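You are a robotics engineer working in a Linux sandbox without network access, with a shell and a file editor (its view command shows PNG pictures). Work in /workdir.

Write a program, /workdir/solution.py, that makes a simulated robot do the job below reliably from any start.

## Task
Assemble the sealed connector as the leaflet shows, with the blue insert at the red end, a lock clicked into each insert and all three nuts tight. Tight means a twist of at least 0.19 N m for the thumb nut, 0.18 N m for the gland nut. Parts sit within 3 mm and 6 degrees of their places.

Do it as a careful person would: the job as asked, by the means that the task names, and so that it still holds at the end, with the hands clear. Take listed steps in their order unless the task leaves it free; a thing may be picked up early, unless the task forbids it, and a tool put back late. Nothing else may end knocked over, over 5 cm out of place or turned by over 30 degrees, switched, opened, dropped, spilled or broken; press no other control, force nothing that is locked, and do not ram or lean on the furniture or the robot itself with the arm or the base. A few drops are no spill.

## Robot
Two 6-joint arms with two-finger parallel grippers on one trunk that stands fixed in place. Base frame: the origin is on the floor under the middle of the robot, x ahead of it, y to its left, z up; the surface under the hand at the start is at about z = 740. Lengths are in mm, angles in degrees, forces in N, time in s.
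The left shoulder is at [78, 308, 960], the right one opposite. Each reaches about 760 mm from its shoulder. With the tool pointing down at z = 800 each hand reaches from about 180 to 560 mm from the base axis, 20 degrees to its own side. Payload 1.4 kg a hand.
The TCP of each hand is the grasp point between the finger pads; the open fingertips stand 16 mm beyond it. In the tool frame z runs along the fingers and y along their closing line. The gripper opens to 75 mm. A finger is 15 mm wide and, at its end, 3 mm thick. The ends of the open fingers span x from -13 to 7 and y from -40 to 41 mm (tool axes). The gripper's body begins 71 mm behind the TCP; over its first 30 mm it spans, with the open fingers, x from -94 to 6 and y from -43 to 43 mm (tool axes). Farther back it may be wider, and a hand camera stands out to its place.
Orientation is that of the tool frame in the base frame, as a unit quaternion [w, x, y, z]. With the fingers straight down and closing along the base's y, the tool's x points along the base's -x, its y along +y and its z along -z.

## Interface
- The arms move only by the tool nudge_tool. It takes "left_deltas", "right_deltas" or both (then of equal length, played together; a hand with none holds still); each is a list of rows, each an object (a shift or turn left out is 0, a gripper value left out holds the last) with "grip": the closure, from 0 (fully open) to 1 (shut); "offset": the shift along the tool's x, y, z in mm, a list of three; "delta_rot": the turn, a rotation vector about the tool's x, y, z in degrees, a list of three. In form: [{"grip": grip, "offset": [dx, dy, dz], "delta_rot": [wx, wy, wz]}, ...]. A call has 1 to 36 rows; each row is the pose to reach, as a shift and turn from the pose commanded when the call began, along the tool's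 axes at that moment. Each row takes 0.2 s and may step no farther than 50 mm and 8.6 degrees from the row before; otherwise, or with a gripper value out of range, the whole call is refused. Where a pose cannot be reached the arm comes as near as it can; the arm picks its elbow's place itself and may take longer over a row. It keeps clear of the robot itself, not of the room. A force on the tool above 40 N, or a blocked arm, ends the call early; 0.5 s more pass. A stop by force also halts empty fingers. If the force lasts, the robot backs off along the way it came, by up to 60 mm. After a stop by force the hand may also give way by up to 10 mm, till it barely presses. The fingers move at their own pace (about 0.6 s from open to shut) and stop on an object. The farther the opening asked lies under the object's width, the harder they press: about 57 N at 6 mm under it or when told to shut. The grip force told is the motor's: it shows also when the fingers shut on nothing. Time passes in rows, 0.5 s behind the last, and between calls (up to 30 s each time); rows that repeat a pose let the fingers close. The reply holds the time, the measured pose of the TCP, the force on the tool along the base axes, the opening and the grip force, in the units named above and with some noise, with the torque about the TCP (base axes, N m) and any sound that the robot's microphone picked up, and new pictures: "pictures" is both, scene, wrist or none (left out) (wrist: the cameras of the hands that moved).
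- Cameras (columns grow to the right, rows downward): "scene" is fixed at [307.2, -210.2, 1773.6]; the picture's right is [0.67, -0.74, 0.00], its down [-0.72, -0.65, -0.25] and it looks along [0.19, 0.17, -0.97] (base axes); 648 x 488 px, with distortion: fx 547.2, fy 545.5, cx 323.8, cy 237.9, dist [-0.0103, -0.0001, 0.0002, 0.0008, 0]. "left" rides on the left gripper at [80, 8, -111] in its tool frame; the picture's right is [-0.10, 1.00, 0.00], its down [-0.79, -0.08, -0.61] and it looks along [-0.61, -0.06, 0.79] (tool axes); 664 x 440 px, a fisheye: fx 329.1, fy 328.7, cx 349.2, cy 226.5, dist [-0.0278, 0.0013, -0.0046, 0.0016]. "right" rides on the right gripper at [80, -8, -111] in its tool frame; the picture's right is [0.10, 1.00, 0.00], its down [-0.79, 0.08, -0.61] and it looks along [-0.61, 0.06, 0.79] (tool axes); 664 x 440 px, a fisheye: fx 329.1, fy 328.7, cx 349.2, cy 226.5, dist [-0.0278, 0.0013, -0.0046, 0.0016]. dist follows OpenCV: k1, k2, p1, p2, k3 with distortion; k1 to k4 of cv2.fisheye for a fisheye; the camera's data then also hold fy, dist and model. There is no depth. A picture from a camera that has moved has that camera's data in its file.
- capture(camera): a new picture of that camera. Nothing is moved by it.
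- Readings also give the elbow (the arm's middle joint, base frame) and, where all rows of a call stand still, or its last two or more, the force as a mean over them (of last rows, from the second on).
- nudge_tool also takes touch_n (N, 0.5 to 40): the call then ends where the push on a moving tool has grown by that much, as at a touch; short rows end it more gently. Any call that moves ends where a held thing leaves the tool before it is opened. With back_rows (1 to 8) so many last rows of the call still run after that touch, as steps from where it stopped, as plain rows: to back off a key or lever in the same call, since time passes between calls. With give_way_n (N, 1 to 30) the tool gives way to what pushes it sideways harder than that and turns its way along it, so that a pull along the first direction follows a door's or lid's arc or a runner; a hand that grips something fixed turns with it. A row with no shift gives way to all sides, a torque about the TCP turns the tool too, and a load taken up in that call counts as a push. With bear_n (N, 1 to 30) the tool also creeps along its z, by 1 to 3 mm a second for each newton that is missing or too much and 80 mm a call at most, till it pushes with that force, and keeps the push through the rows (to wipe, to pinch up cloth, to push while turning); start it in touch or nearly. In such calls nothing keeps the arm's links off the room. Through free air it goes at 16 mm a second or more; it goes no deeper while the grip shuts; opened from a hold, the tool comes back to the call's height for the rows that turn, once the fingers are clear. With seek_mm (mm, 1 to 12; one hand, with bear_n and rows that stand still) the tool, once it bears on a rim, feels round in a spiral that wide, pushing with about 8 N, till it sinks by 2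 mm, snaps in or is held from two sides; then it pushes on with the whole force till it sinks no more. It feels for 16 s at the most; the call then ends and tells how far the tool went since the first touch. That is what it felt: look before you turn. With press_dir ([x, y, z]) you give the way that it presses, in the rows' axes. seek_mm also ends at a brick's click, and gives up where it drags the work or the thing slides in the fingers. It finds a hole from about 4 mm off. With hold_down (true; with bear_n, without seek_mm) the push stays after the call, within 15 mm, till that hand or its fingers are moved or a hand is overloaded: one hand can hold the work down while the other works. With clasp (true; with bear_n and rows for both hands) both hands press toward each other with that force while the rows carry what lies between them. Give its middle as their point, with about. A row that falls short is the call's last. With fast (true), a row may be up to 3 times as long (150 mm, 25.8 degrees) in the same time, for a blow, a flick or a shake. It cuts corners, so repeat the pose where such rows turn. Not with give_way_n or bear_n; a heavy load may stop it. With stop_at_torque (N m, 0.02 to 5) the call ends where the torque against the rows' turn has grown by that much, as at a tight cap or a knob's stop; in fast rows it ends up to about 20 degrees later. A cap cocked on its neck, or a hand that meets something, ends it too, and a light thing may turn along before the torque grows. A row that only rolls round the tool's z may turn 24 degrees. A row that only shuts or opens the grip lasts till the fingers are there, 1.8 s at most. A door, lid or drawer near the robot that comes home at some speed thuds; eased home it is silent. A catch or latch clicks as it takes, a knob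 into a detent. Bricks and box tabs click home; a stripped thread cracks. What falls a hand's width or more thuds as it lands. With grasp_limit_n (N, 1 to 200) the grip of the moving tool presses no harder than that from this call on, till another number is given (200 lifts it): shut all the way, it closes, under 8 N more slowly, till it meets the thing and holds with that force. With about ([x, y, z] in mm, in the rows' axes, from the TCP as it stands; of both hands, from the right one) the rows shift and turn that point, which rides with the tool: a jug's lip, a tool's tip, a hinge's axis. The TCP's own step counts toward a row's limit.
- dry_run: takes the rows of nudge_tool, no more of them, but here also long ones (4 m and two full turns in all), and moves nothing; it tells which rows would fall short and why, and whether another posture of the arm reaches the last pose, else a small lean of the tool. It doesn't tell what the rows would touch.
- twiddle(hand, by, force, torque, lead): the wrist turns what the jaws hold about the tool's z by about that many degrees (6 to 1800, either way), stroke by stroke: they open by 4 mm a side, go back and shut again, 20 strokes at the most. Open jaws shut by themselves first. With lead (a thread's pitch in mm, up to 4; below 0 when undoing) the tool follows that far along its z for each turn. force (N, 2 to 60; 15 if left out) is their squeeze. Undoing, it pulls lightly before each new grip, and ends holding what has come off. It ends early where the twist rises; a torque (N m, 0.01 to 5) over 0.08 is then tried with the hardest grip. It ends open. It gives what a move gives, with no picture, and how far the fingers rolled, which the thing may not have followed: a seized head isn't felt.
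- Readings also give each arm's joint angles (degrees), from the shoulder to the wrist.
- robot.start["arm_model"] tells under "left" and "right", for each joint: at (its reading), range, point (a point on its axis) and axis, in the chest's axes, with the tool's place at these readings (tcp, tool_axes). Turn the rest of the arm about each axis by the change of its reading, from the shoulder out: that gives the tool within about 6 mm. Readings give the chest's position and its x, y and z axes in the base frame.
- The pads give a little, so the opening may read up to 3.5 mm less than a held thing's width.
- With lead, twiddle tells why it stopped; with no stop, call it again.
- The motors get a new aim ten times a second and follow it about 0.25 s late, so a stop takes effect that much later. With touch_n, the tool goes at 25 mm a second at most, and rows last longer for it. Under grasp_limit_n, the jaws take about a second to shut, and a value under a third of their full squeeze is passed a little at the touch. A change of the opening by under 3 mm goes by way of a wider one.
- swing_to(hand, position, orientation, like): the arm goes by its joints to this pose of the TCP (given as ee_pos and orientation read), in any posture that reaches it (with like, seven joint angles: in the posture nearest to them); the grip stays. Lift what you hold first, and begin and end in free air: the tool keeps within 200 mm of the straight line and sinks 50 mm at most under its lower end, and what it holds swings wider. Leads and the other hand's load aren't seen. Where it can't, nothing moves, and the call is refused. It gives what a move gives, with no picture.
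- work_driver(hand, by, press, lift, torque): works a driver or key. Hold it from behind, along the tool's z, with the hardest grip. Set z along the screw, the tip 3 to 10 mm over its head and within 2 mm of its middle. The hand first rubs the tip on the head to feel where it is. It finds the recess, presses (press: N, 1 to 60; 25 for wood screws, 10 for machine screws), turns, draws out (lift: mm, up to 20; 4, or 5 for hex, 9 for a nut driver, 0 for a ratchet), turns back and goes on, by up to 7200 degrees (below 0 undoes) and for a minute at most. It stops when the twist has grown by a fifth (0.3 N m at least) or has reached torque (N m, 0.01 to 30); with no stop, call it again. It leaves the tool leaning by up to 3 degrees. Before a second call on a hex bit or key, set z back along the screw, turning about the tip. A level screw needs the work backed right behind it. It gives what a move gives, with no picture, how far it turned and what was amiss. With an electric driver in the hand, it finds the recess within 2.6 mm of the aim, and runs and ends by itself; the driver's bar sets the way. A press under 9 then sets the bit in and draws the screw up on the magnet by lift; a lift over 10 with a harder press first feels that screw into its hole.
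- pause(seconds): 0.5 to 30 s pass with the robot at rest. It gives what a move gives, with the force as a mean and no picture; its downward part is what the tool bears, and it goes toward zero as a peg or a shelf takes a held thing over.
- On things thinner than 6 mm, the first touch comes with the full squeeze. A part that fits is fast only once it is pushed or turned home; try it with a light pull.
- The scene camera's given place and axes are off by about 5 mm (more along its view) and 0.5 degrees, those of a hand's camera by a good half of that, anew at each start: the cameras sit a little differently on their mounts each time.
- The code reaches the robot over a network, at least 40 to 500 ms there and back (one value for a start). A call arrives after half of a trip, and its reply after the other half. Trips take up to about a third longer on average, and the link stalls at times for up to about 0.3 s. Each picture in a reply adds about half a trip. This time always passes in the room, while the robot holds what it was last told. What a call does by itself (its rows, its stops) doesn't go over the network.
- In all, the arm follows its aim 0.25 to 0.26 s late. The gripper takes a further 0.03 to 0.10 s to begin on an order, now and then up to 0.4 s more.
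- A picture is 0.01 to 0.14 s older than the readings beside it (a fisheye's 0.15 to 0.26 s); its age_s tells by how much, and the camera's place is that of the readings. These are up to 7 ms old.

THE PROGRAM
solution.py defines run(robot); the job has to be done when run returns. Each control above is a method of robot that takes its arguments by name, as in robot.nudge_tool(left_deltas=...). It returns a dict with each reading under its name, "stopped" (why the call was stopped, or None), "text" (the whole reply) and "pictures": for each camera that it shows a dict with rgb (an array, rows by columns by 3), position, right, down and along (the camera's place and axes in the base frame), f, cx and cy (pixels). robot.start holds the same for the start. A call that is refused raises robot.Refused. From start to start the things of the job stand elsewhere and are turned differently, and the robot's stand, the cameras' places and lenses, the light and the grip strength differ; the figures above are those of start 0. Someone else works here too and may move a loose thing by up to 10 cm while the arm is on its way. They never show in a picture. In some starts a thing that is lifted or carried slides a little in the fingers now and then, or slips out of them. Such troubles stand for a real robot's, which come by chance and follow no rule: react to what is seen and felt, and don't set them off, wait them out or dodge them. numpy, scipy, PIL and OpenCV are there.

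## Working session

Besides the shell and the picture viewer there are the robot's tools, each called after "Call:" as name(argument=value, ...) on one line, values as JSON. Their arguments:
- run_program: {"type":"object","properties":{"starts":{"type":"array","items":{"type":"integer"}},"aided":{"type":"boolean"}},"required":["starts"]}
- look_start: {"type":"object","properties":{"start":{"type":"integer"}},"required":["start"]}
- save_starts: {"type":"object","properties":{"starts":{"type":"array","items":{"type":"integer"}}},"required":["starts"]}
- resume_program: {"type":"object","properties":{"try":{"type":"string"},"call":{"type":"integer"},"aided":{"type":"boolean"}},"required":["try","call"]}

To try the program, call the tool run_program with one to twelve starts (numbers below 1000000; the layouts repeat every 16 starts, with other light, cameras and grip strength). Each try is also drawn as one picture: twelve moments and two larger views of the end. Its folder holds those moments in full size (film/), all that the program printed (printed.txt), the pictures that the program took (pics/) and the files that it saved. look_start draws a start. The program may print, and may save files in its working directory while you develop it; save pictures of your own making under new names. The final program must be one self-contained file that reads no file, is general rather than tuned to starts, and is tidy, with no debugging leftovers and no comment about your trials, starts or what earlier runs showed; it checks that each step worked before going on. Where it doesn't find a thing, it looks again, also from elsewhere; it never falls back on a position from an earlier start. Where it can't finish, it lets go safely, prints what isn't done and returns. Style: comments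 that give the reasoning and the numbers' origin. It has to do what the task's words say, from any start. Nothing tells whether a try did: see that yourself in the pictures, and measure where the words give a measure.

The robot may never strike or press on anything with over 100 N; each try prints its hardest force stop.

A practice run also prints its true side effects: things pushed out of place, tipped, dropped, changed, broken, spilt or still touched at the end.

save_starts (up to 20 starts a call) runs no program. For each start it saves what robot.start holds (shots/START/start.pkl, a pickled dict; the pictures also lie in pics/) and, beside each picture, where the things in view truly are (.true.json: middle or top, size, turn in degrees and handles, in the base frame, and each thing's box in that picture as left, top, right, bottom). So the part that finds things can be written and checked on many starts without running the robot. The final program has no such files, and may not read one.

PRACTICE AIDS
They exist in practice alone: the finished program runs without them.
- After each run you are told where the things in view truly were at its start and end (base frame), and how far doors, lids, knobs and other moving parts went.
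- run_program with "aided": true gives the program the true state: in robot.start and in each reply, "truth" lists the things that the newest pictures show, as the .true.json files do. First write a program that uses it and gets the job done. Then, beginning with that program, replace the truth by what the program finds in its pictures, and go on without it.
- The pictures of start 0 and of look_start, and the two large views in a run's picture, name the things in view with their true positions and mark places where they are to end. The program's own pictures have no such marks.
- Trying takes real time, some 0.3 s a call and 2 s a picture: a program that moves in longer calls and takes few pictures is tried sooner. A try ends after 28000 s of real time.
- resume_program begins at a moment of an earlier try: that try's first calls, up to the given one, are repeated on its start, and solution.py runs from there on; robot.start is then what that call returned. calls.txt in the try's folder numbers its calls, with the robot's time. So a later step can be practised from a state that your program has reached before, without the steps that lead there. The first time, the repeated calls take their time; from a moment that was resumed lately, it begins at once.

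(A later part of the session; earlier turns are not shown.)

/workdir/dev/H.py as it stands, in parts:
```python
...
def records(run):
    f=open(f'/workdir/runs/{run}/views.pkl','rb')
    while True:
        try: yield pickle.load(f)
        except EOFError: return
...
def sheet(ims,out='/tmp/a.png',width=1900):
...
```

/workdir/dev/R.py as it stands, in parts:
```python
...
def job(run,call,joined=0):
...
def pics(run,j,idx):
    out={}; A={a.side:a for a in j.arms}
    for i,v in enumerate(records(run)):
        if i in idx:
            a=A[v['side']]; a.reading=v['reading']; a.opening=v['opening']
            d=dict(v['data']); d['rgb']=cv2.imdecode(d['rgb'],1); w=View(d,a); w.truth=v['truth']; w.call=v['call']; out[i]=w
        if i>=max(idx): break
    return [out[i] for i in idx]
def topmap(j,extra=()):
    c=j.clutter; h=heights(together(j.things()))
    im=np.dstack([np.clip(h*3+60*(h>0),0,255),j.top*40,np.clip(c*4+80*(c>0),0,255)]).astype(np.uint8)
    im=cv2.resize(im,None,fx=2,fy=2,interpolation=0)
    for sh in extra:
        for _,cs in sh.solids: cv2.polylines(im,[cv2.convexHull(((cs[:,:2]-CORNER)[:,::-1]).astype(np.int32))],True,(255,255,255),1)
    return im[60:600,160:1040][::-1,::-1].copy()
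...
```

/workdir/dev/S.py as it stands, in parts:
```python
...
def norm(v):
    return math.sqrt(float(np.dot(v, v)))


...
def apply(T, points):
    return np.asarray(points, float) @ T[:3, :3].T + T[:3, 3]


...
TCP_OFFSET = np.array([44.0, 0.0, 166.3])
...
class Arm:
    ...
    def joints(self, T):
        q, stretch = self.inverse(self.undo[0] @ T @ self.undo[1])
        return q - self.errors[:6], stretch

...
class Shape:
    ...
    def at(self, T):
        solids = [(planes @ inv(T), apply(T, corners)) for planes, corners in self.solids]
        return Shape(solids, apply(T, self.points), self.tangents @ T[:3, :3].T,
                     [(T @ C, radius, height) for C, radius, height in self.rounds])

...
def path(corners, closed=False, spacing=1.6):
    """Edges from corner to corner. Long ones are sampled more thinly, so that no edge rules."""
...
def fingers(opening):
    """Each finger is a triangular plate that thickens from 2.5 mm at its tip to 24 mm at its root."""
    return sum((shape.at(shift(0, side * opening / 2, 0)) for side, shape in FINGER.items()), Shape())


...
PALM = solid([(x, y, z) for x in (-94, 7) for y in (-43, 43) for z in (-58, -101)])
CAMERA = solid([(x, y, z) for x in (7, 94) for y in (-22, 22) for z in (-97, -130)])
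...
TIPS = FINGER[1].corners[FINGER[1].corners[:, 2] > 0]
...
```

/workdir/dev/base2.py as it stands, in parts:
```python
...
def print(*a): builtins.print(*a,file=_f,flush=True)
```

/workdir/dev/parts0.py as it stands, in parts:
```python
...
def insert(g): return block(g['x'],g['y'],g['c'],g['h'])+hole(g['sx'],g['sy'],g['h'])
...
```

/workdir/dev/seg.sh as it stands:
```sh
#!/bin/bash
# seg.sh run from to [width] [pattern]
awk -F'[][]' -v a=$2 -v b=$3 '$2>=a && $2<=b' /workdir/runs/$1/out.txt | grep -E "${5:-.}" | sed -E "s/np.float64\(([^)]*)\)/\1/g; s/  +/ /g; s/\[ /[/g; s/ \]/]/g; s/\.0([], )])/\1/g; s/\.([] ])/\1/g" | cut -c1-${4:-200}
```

View /tmp/a.png

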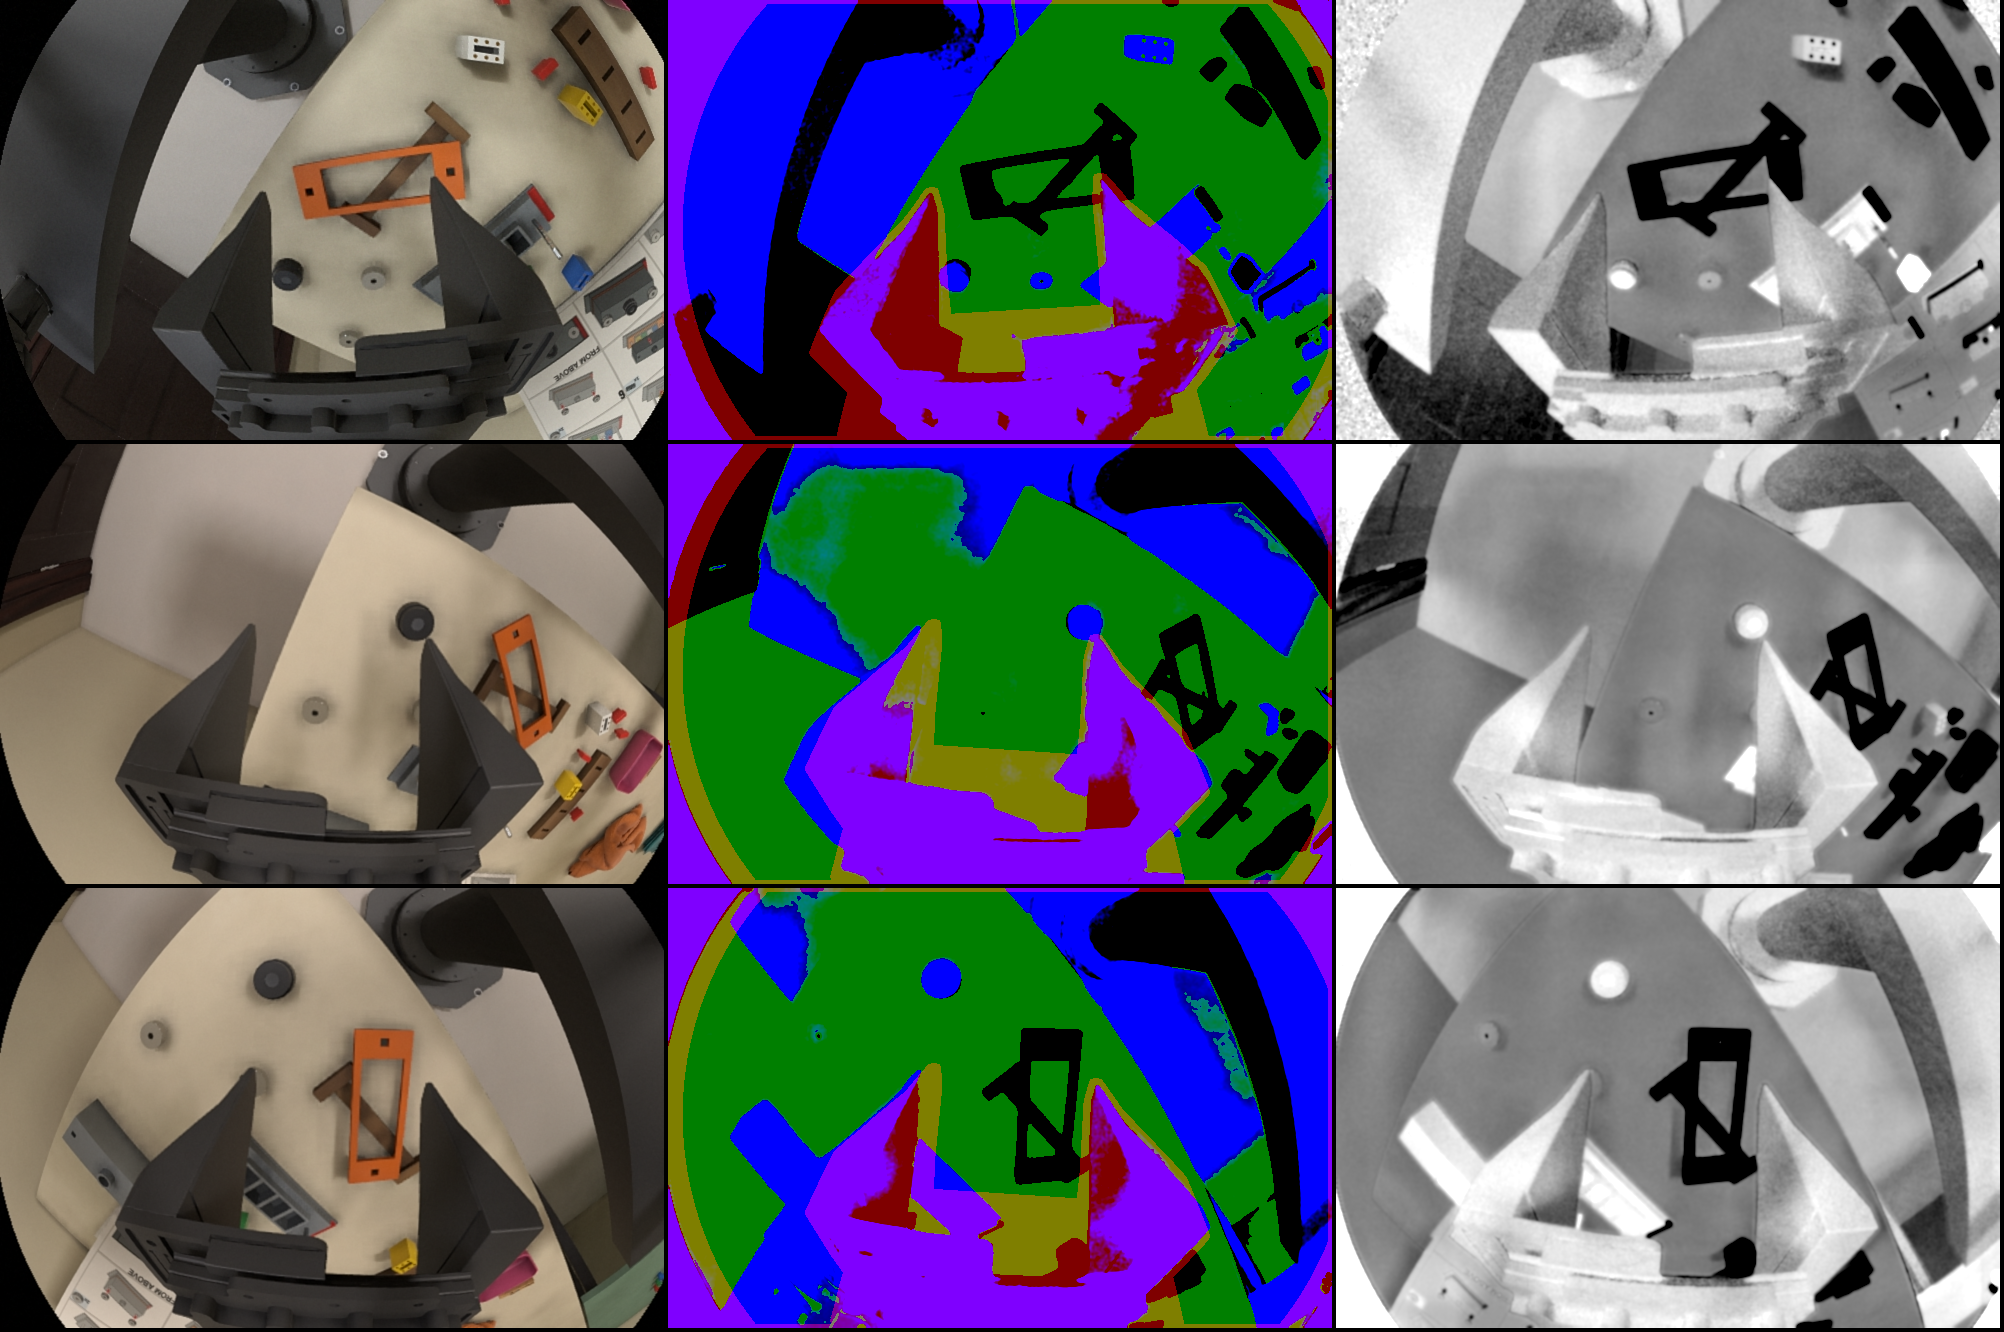

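```bash
cd /workdir/dev; for s in 16 20 22 31 29 28; do for c in $(grep -E "SETBACK.*not free" ../runs/032_start$s/out.txt | head -2 | sed -E 's/^\[([0-9]+)\].*/\1/'); do echo "== $s $c"; ./seg.sh 032_start$s $((c-4)) $c 150 "^\[[0-9]+\] [lr] |HAND"; done; done
```

```text
== 16 89
[85] l 4 at [337.2 36.3 820.3] err [-1.4 1.3 0.5 0.2 -0.2 0.1] F [-0.7 0.2 0.6] w 29.2 
[85] HAND 0.84 0.86 111 [0 0 -0.5] [-0 -0.2 -0] 29.2
[86] l 3 at [339.8 33.2 799.9] err [1.1 -1.2 -1.7 0 -0.2 -0] F [-1.2 0.4 0.4] w 29.2 
[87] l 2 at [339 34.5 789.9] err [0.3 0 0.3 0.2 0.4 0.1] F [-0.2 0.7 0.8] w 29.2 
[88] l 2 at [338.7 34.5 784.4] err [-0 0.1 -0.2 -0.1 0.3 0.1] F [0.3 0.6 0.5] w 29.2 
[89] l 6 at [342.7 27.9 783.6] err [4 -6.6 7 -1.9 -1.3 -0.4] F [-1.1 0.8 5.5] w 29.2 
== 20 756
[752] r 4 at [406.1 -48.1 799.9] err [1.2 0.2 1.3 -0.1 -0.8 0.1] F [-0.7 0.6 -0.7] w 24.1 stops so far: 2, the hardest at 43 N
[752] HAND 0.92 0.92 48 [0.2 -0 -0.3] [-0.1 0.2 0.1] 24.1
[753] r 3 at [404.8 -48 780.4] err [-0.2 0.2 0.1 0.1 0.2 0.1] F [0.3 1.2 0] w 24.1 stops so far: 2, the hardest at 43 N
[754] r 3 at [404.5 -47.8 767.6] err [-0.5 0.3 -0.7 0.1 0.2 0.1] F [-0.3 0.4 0.1] w 24.1 stops so far: 2, the hardest at 43 N
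[755] r 2 at [404.6 -47.8 765.9] err [-0.4 0.4 2.6 -0.1 0.3 -0.5] F [-2.7 0 3.9] w 24.1 stops so far: 2, the hardest at 43 N
[756] r 6 at [405.5 -46.7 766.3] err [0.6 1.5 11.1 0.8 1.1 -0.8] F [0.5 -1.3 14.7] w 24.1 stops so far: 2, the hardest at 43 N
== 20 782
[778] r 7 at [446.5 -89.2 800.5] err [1.2 -0.3 1 -0.1 -0.3 0.2] F [-0.9 -0.7 0.1] w 24.1 stops so far: 2, the hardest at 43 N
[778] HAND 0.92 0.92 48 [0.3 0.1 -0.5] [-0 -0.2 0] 24.1
[779] r 3 at [445.2 -88.6 780.4] err [0.1 0.1 -0.5 -0 -0.3 0.1] F [-3.3 -0.1 0.7] w 24.1 stops so far: 2, the hardest at 43 N
[780] r 2 at [444.7 -88.4 769.5] err [-0.4 0.3 0.5 0 0 -0.1] F [-2 0 -1] w 24.1 stops so far: 2, the hardest at 43 N
[781] r 2 at [445.1 -88.6 766.7] err [-0 0.1 2.8 -0.1 0.7 -0.2] F [-0.3 -0.4 5.1] w 24.1 stops so far: 2, the hardest at 43 N
[782] r 6 at [445.8 -87.2 767.5] err [0.6 1.5 11.6 0.9 1.2 -0.6] F [2.4 -0.9 12.2] w 24.1 stops so far: 2, the hardest at 43 N
== 22 408
[404] l 11 at [403.7 -20.6 801.8] err [-2.7 -1.6 1.9 -0.1 -0.2 -0] F [-0.5 0.3 0.5] w 22.7 
[404] HAND 0.94 0.95 64 [0 0.1 0.3] [0.1 0.1 0] 22.7
[405] l 3 at [407.5 -18.5 781.6] err [1 0.4 -0.4 -0 0.2 0.3] F [-1.8 0 0.5] w 22.7 
[406] l 2 at [407 -19.5 770.8] err [0.4 -0.6 0.7 -0.1 0.1 -0.3] F [-0.9 0.4 0.6] w 22.7 
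[407] l 2 at [407.7 -19.8 768.1] err [1.2 -0.9 3.1 -0.2 -0.2 0.2] F [1.6 -0.3 4.8] w 22.7 
[408] l 6 at [407.8 -20.6 768.1] err [1.2 -1.7 11 -0.9 0.8 0.8] F [-1 2.6 14.4] w 22.7 
== 22 416
[412] l 8 at [302.5 74.7 799.9] err [2.4 1.8 -0.1 0.1 -0.2 -0.1] F [0.2 -0.6 0.2] w 22.7 
[412] HAND 0.91 0.91 64 [-0.1 -0 0] [0.1 0 0] 22.7
[413] l 3 at [301.4 71.6 782.5] err [1.3 -1.2 0.4 -0.1 0.2 -0.2] F [0.7 0.5 0.5] w 22.7 
[414] l 3 at [299.5 72.9 771.4] err [-0.6 0 1.3 0 -0.1 -0.1] F [0.1 -0.2 0.4] w 22.7 
[415] l 3 at [301.2 72.1 766.6] err [1.1 -0.7 1.5 -0.6 -0.2 -0] F [0 3 8.2] w 22.7 
[416] l 6 at [301.9 72.4 769.2] err [1.7 -0.4 12.1 -2.1 0.4 0.5] F [-0.9 6.2 8.6] w 22.7 stops so far: 1, the hardest at 42 N | stopped in row 5 (left
== 31 455
[451] r 15 at [357.6 6.9 843.2] err [1.9 4.5 0.5 1.2 -0.6 -0.2] F [0.3 -0.8 -2.1] w 20.8 
[451] HAND 0.88 0.88 296 [0 0 -0.1] [0 0 -0] 20.8
[452] r 3 at [356.5 2.6 823.7] err [0.7 0.3 -0.9 0.1 0.1 -0.2] F [-0.5 -0.3 -1.5] w 20.8 
[453] r 2 at [355.6 1.5 812.2] err [-0.2 -0.8 -0.5 -0.1 -0.2 0.1] F [-0.1 1.1 -2.1] w 20.8 
[454] r 2 at [356.1 1.8 808.7] err [0.4 -0.5 1 0 0.1 0] F [-1.1 -0.8 -1.8] w 20.8 
[455] r 6 at [358.5 1 806.9] err [2.8 -1.3 7.3 -0.8 -1 0.1] F [-2.1 0 7.3] w 20.8 
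== 29 157
[153] r 11 at [296.9 -8.2 804] err [0.4 1.1 3.2 -0.2 -0.3 -0] F [-0.3 0.2 -3.1] w 53.8 stops so far: 1, the hardest at 57 N
[153] HAND 0.86 0.85 503 [0 -0 0] [-0 0 -0] 53.8
[154] r 3 at [296.3 -10.3 782] err [-0.2 -1 -0.8 0.1 -0 -0.3] F [-0.7 0.6 -2.1] w 53.8 stops so far: 1, the hardest at 57 N
[155] r 2 at [297.6 -8.5 771.4] err [1 0.8 0.6 -0.1 0 0.2] F [-2.1 -2 1.1] w 53.8 stops so far: 1, the hardest at 57 N
[156] r 2 at [297.7 -9.5 770] err [1.1 -0.3 4.2 0 -0.1 0.1] F [0.2 0.8 10.8] w 53.8 stops so far: 1, the hardest at 57 N
[157] r 6 at [297.4 -9.9 767.6] err [0.8 -0.6 9.8 -0.1 -0.5 0.1] F [-2.7 -0.9 20] w 53.8 stops so far: 1, the hardest at 57 N
== 28 657
[653] r 4 at [310.3 17.4 784.3] err [-1.3 -0.2 -1 0.1 0 0.2] F [-0.4 0.2 -0.3] w 22.9 
[653] HAND 0.74 0.94 50 [2 -0.3 -0.1] [-0.2 6.1 0.2] 22.9
[654] r 18 at [350.8 -238.3 878.4] err [-2.8 1.2 2.6 0.2 -0 -0.4] F [0.8 1.6 -0.8] w 22.9 
[655] r 6 at [352.3 -239.6 804.2] err [-1.2 -0 1.9 0.2 0.3 -0.3] F [-0.8 0.8 0.4] w 22.9 
[655] HAND 0.94 1 51 [0.3 0.1 0.7] [0.2 0.8 -0.2] 22.9
[656] r 3 at [354.5 -239 784.6] err [1 0.1 -0.3 -0.5 -0.3 -0.2] F [-1 -1.3 0.6] w 22.9 
[657] r 2 at [356.1 -241.4 777.9] err [2.6 -2.3 5 -1.3 -1.2 0.3] F [-1.8 0.3 6.1] w 22.9 
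```

```bash
cd /workdir/dev; ./seg.sh 032_start20 733 752 250
```

```text
[733] r 2 at [453.5 -247.8 823] err [-2.7 1.6 13 1.3 0.3 2.6] F [1.7 -1.2 25.4] w 24.8 stops so far: 2, the hardest at 43 N
[734] r 2 at [454 -247.7 823.1] err [-2.2 1.8 13.2 1.2 0.1 2.6] F [0.6 -2 25.3] w 24.8 stops so far: 2, the hardest at 43 N
[735] r 2 at [453.6 -247.7 822.8] err [-2.7 1.8 12.9 1.2 0.3 3] F [0.9 -1.8 25.4] w 24.8 stops so far: 2, the hardest at 43 N
[736] r 2 at [453.4 -247.7 822.5] err [-2.9 1.8 12.8 1.4 0.3 2.9] F [1.7 -1.8 26.6] w 24.8 stops so far: 2, the hardest at 43 N
[737] r 2 at [454 -247 823.1] err [-2.3 2.6 13.4 1.4 -0.1 2.9] F [0.2 -1.1 25.6] w 24.8 stops so far: 2, the hardest at 43 N
[738] r 2 at [453.6 -247.3 822.8] err [-2.8 2.3 13.2 1.3 0 3.1] F [1.4 -1.7 26.2] w 24.8 stops so far: 2, the hardest at 43 N
[738] TIGHTEN 0.89 26 [1.4 -1.7 26.2] [0.06, 0.13, 0.17, 0.17, 0.15, 0.22, 0.22, 0.26, 0.29, 0.32, 0.31, 0.36, 0.36]
[739] r 2 at [455.8 -246.2 826.7] err [-0.5 3.4 0.9 1.1 -0.2 0.4] F [-3.3 0.1 2] w 24.8 stops so far: 2, the hardest at 43 N
[740] r 1 at [455.9 -249.6 825.4] err [-0.4 -0 -0.3 0.1 -0 0.5] F [-0.4 -0.2 -0] w 39.8 stops so far: 2, the hardest at 43 N
[741] r 12 at [455.5 -249.5 825.2] err [-0.7 -0.7 -1.7 -0.3 0.3 0.2] F [1.2 1 -0.9] w 39.8 {'fast': True} stops so far: 2, the hardest at 43 N
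[741] view 192
[741] SHELL 0.77 595 [-0.1 -0.8 -0.4 0.2 -0.1 0.2] [392 -247] 178
[741] INSPECT thumb nut 0.97 79 [-0 -0.1 -0.3 0.6 0.3 0] TRUE [455, -246, 814] yaw -129 tilt 0 foot 807.0
[741] TASK fit the thumb nut 0
[741] PICK thumb nut right cost 42.1 pitch 135 w 26 at [443 -113 752] 180 to [403 -46 753] -150
[742] r 18 at [433 -152.2 866] err [-0.2 -0.4 0.7 0.1 -0.1 0.3] F [-1.1 -0.2 -0.5] w 39.8 stops so far: 2, the hardest at 43 N
[743] r 9 at [436.1 -111 801.7] err [-0.6 -0 1.5 0.2 -0.3 0.2] F [-0.6 -0.4 0.8] w 39.8 stops so far: 2, the hardest at 43 N
[743] view 193
[743] CONFIRM thumb nut 0.84 [-3.9 2.4 0.8 -0.3 0.3 -0] TRUE [445, -112, 747] yaw -71 tilt 180 foot 740.0
[744] r 1 at [438.8 -107.5 778.3] err [-0.1 -0.6 -0 -0.3 -0 0.4] F [0 -0.9 1.2] w 39.8 stops so far: 2, the hardest at 43 N
[745] r 3 at [439.7 -107 761] err [0.8 -0 0.7 0.2 -0 -0] F [0.1 0.6 0.3] w 39.8 stops so far: 2, the hardest at 43 N
[746] r 4 at [439.1 -106.8 754.1] err [0.2 0.2 -0.2 0.1 -0.1 -0.1] F [-1.5 -1 2.8] w 39.8 stops so far: 2, the hardest at 43 N
[747] r 2 at [439.5 -107.3 753.7] err [0.6 -0.3 0.9 -0.2 -0.2 -0.2] F [-3.9 -1.4 5.7] w 39.4 stops so far: 2, the hardest at 43 N
[748] r 1 at [439.7 -107.2 753.8] err [0.2 0.1 0.1 0.1 -0 0] F [-1.7 -0.9 2.9] w 24.1 stops so far: 2, the hardest at 43 N
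[749] r 2 at [439.8 -107.2 753.8] err [0.1 -0 0 -0 0 -0] F [-1.3 -0.8 3.1] w 24.1 stops so far: 2, the hardest at 43 N
[750] r 4 at [438.1 -107.1 780.6] err [-1.7 0.1 -3.3 -0.1 0.5 0.1] F [0.3 0.3 -0.7] w 24.1 stops so far: 2, the hardest at 43 N
[750] view 194
[750] HAND 0.9 0.96 48 [-0.3 -0.2 -0.3] [-0.1 -0.3 0.1] 24.1
[751] r 18 at [405.9 -48.6 846.7] err [1 -0.3 0.6 -0 -0.9 0.2] F [-1.7 -0.1 -1.3] w 24.1 stops so far: 2, the hardest at 43 N
[752] r 4 at [406.1 -48.1 799.9] err [1.2 0.2 1.3 -0.1 -0.8 0.1] F [-0.7 0.6 -0.7] w 24.1 stops so far: 2, the hardest at 43 N
[752] view 195
[752] HAND 0.92 0.92 48 [0.2 -0 -0.3] [-0.1 0.2 0.1] 24.1
```

```bash
cd /workdir/dev; ./seg.sh 032_start22 378 404 230 | grep -v view
```

```text
[378] r 2 at [434.8 -277.8 754] err [-0.4 0.7 1.2 -0.1 0.2 -0.2] F [-0.2 -0.1 5.5] w 37.6 
[379] r 1 at [434.8 -278.7 754.1] err [-0 -0.9 0.1 -0 0 -0.1] F [-0.4 0 5.4] w 22.9 
[380] r 2 at [434.8 -278.8 754.1] err [-0 -0.1 0 -0 0 0] F [0 0 5.8] w 22.9 
[381] r 4 at [435.2 -278.7 781] err [0.4 0.1 -3.1 -0.1 -0 0.1] F [0 -0.2 -0.4] w 22.9 
[381] HAND 0.89 0.81 59 [-1.8 -0 -0.8] [0 -1.1 -0] 22.9
[382] r 18 at [322.2 -206 877.1] err [0.1 -1.5 1.4 0.2 -0 0.1] F [1 -1.1 0.2] w 22.9 
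[383] r 8 at [308.4 -204.2 798] err [-1.7 -0.8 1.9 -0.1 -0.2 0.2] F [-1.3 -0.2 0.6] w 22.9 
[383] HAND 0.84 0.86 59 [-0.4 0 0.4] [0 0.8 0] 22.9
[384] r 3 at [309.6 -202.5 777.3] err [-0.4 0.3 -1.1 0.1 0.2 0.2] F [-1 -0.4 0.5] w 22.9 
[385] r 2 at [311.5 -201.7 766] err [1.5 1.1 -0.4 0.4 -0.2 -0.2] F [1 -0.9 0.7] w 22.9 
[386] r 2 at [309.9 -202.4 761.3] err [-0.1 0.4 0 -0.1 0.2 -0.2] F [-1 -1.6 -0.1] w 22.9 
[387] r 6 at [310.6 -203.5 754.1] err [0.6 -0.7 0.7 -0.1 0.3 -0.3] F [0.1 -0.7 5] w 22.9 
[387] PUT [2.2 -0.5 -0.8 0.3 0.1 0.3] [0.1 -0.7 5]
[388] r 2 at [311.2 -203.6 754.5] err [0.6 -0.1 0.4 -0 0 0] F [-1.8 0.1 0] w 22.9 
[389] r 1 at [313.4 -203.3 754.5] err [2.2 0.3 0 0.2 -0.5 -0.1] F [0.8 -0.2 0.6] w 38 
[390] r 5 at [311.4 -204.1 798.2] err [-2 -0.8 -1.3 -0.2 0.5 0.1] F [0.1 -0.5 -0.6] w 38 
[390] CONFIRM lock 0.81 [0.7 0.2 1.1 -0.8 0.1 0] TRUE [308, -207, 744] yaw 90 tilt 90 foot 740.0
[390] PICK lock left cost 15.2 pitch 45 w 24 at [310 -220 743] 90 to [400 -30 740] -120
[391] r 16 at [269.6 -428.5 989.4] err [-0.4 1.5 4.4 -0.3 -0.1 -0.3] F [0.6 -0.3 -0] w 38 
[392] l 18 at [461.9 45.7 860.7] err [3.5 1.8 -0.8 0 0.3 -0] F [-2.1 1.8 -0.1] w 37.6 
[393] l 11 at [310.9 -193.1 802.8] err [1 4.2 1.6 0.1 -0.1 0.1] F [-0.7 0.9 0.1] w 37.6 
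[393] CONFIRM lock 0.83 [-5.8 0.5 -2.2 0.5 0.5 0.2] TRUE [308, -207, 744] yaw 90 tilt 90 foot 740.0
[394] l 1 at [309.4 -200.2 784.4] err [-0.3 -0.8 -1.4 0 0.1 0.1] F [-1.5 1.7 0.2] w 37.6 
[395] l 2 at [310.4 -198.7 769.7] err [0.6 0.7 1.9 0.2 0.2 -0.1] F [-1.4 1.2 0.3] w 37.6 
[396] l 4 at [310.2 -200 761.5] err [0.5 -0.7 -0.3 -0.2 -0 -0.1] F [-0.1 0.8 1.2] w 37.6 
[397] l 2 at [309.5 -200.9 761.2] err [-0.2 -1.6 0.9 -0.1 -0 -0.2] F [-1.6 1.9 2.1] w 37.8 
[398] l 2 at [309.8 -201.3 761] err [0.1 -2 2.2 -0.2 -0 -0.1] F [-1.1 3.9 2.4] w 37.8 
[399] l 2 at [309.1 -201.6 760.6] err [-0.6 -2.3 3.3 -0.2 0.2 -0.2] F [0 4.2 5.6] w 37.8 
[400] l 1 at [309 -202.7 760.7] err [-0.1 -1.1 0.1 -0.1 -0.2 -0.2] F [-0.7 2 3.1] w 22.7 
[401] l 2 at [309 -202.7 760.7] err [0 0 0 0 0 0] F [-0.2 1.5 3.3] w 22.7 
[402] l 4 at [309.8 -200.4 785.6] err [0.8 2.3 -5.2 0.2 -0.1 0.3] F [0 -0.4 0.4] w 22.7 
[402] HAND 0.97 0.95 64 [-0.4 0 -0.5] [-0 -0.8 0.1] 22.7
[403] l 18 at [360.5 -74 830.8] err [-0.1 -1.8 1.5 0.1 -0.2 0.1] F [-2.2 0.3 1.4] w 22.7 
[404] l 11 at [403.7 -20.6 801.8] err [-2.7 -1.6 1.9 -0.1 -0.2 -0] F [-0.5 0.3 0.5] w 22.7 
[404] HAND 0.94 0.95 64 [0 0.1 0.3] [0.1 0.1 0] 22.7
```

```bash
cd /workdir/dev; export OMP_NUM_THREADS=1; cat > /tmp/t.py <<'E'
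import sys,re; sys.path.insert(0,'/workdir/dev')
from R import *
ims=[]
for s,calls,zs in ((20,(750,752,778),(753.8,766,766.7)),(22,(402,404,412),(760.7,768,766.6)),(16,(85,),(783.6,)),(31,(451,),(806.9,))):
    r=f'032_start{s}'; j=job(r,calls[0])
    V=pics(r,j,[i for i,v in enumerate(records(r)) if v['call'] in calls])
    for v,z in zip(V,zs):
        T=v.hand.copy(); T[2,3]=z
        print(s,v.call,'z row',T[2,:3].round(2),'pitch',round(math.degrees(math.atan2(-T[2,0],-T[2,2]))),'tips',apply(T,TIPS)[:,2].min().round(1),'fingers',apply(T,fingers(v.opening).corners)[:,2].min().round(1),'palm',apply(T,PALM.corners)[:,2].min().round(1),'cam',apply(T,CAMERA.corners)[:,2].min().round(1),[(t['name'],t['centre'],t['tilt']) for t in v.truth if norm(np.array(t['centre'])-v.hand[:3,3])<40],v.hand[:3,3].round())
        ims.append(v.data['rgb'][...,::-1])
sheet(ims[:6],width=2010)
E
python /tmp/t.py
```

```text
20 750 z row [-0.7  -0.   -0.71] pitch 44 tips 737.5 fingers 737.4 palm 790.2 cam 757.3 [('thumb nut', [443.0, -113.0, 772.0], 179)] [ 438. -107.  781.]
20 752 z row [ 0.71  0.01 -0.71] pitch -45 tips 751.1 fingers 750.2 palm 740.3 cam 839.4 [('thumb nut', [400.0, -39.0, 794.0], 90)] [406. -48. 800.]
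20 778 z row [ 0.7   0.   -0.71] pitch -45 tips 751.8 fingers 751.5 palm 741.7 cam 840.5 [('thumb nut', [440.0, -79.0, 795.0], 91)] [446. -89. 801.]
22 402 z row [-0.72 -0.   -0.7 ] pitch 46 tips 744.5 fingers 744.5 palm 796.0 cam 761.0 [('insert lock', [308.0, -206.0, 768.0], 90)] [ 310. -200.  786.]
22 404 z row [ 0.72 -0.   -0.7 ] pitch -46 tips 753.3 fingers 751.2 palm 740.9 cam 840.6 [('insert lock', [393.0, -29.0, 792.0], 1)] [404. -21. 802.]
22 412 z row [ 0.72 -0.   -0.7 ] pitch -46 tips 751.8 fingers 750.1 palm 739.9 cam 839.4 [('insert lock', [297.0, 63.0, 792.0], 1)] [303.  75. 800.]
16 85 z row [-0.81  0.01 -0.59] pitch 54 tips 768.5 fingers 768.4 palm 811.7 cam 764.4 [('blue contact insert', [333.0, 33.0, 794.0], 2)] [337.  36. 820.]
31 451 z row [-0.71  0.02 -0.71] pitch 45 tips 790.6 fingers 790.3 palm 842.0 cam 808.6 [('connector hood', [350.0, 3.0, 808.0], 1)] [358.   7. 843.]
```

View /tmp/a.png

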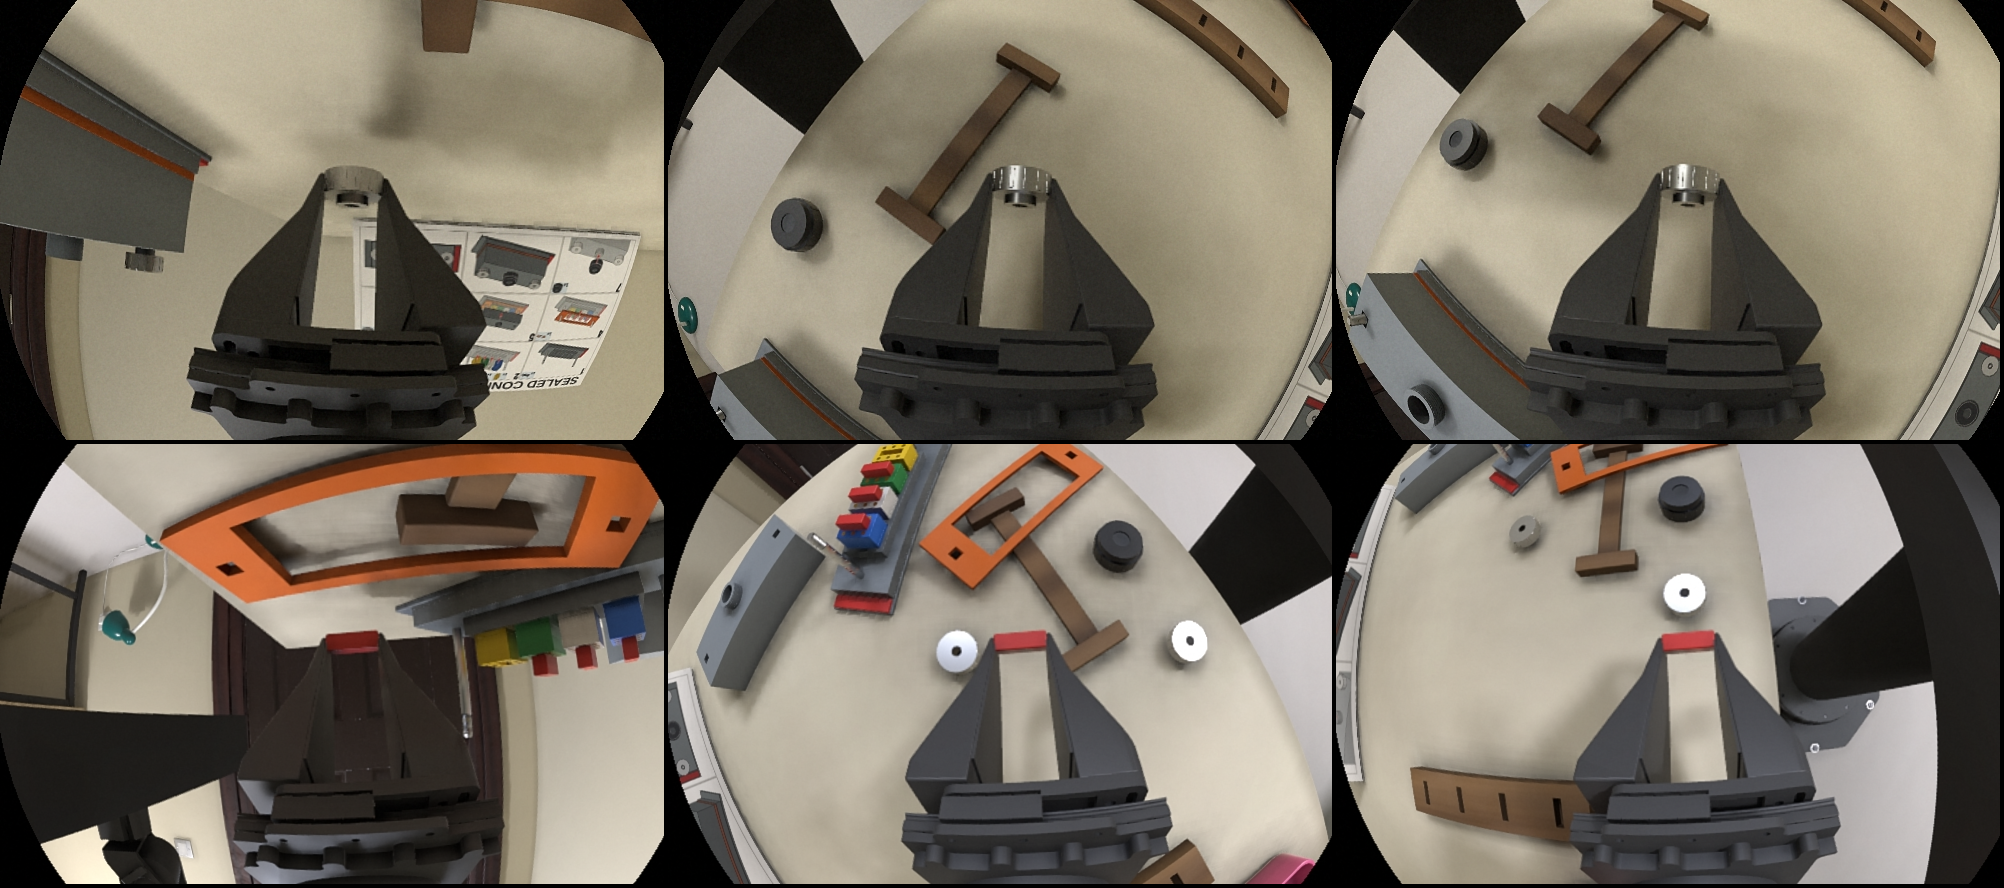

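```bash
cd /workdir/dev; export OMP_NUM_THREADS=1; cat > /tmp/t.py <<'E'
import sys,re; sys.path.insert(0,'/workdir/dev')
from R import *
ims=[]
for s,call,z in ((16,85,783.6),(31,451,806.9),(22,402,760.7)):
    r=f'032_start{s}'; j=job(r,call)
    v=pics(r,j,[i for i,v in enumerate(records(r)) if v['call']==call])[0]
    T=v.hand.copy(); T[2,3]=z; a=v.arm; q=a.joints(T)[0]
    wrist=T[:3,3]-T[:3,:3]@TCP_OFFSET
    print(s,q.round(),'wrist',wrist.round(),'cam',apply(T,a.mount[:3,3]).round())
    ims+=[topmap(j,[(PALM+CAMERA+fingers(30)).at(T)])[100:,200:], v.data['rgb'][...,::-1]]
sheet(ims,width=1400)
E
python /tmp/t.py; ./seg.sh 032_start31 440 460 200 "[A-Z]{3}"
```

```text
16 [ 34.  27. 144. -38.  58. -29.] wrist [308. 141. 917.] cam [307. 173. 780.]
31 [ 57.  41.  95.  44. 135.  85.] wrist [281.  47. 956.] cam [239.  67. 826.]
22 [ 58.  54.  87.  -2.  67. -26.] wrist [ 310. -112.  908.] cam [316. -56. 778.]
[440] SEEK 0 [-0.5 0.2 15.1] [-0.6 -0.2 4.3]
[443] SHELL 0.81 1169 [-0 0.6 0.5 -0.5 0.5 -0.1] [445 -163] 104
[443] INSPECT gasket 0.92 210 [-0.3 -0.2 1.1 0.1 0.4 0.1] TRUE [434, -166, 758] yaw 104 tilt 0 foot 756.0
[443] TASK fit the hood 0
[443] PICK hood right cost 9.6 pitch 45 w 22 at [646 -26 740] 0 to [360 0 740] 15
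[444] CONFIRM hood 0.86 [3.8 1.2 0.9 -0 -0.3 0.1] TRUE [634, -29, 768] yaw 62 tilt 0 foot 740.0
[450] HAND 0.88 0.88 295 [0.4 0 0.1] [0.1 0.1 0] 20.8
[451] HAND 0.88 0.88 296 [0 0 -0.1] [0 0 -0] 20.8
[455] SETBACK fit the hood the place for the hood is not free 
[457] CONFIRM shell 0 [0 0 0 0 0 -0] TRUE [433, -165, 780] yaw 104 tilt 0 foot 740.0
[460] HUNT shell [(0.19, 489, 152, 741, 1), (0.16, 326, 278, 742, 1), (0.15, 750, 190, 740, 0)]
```

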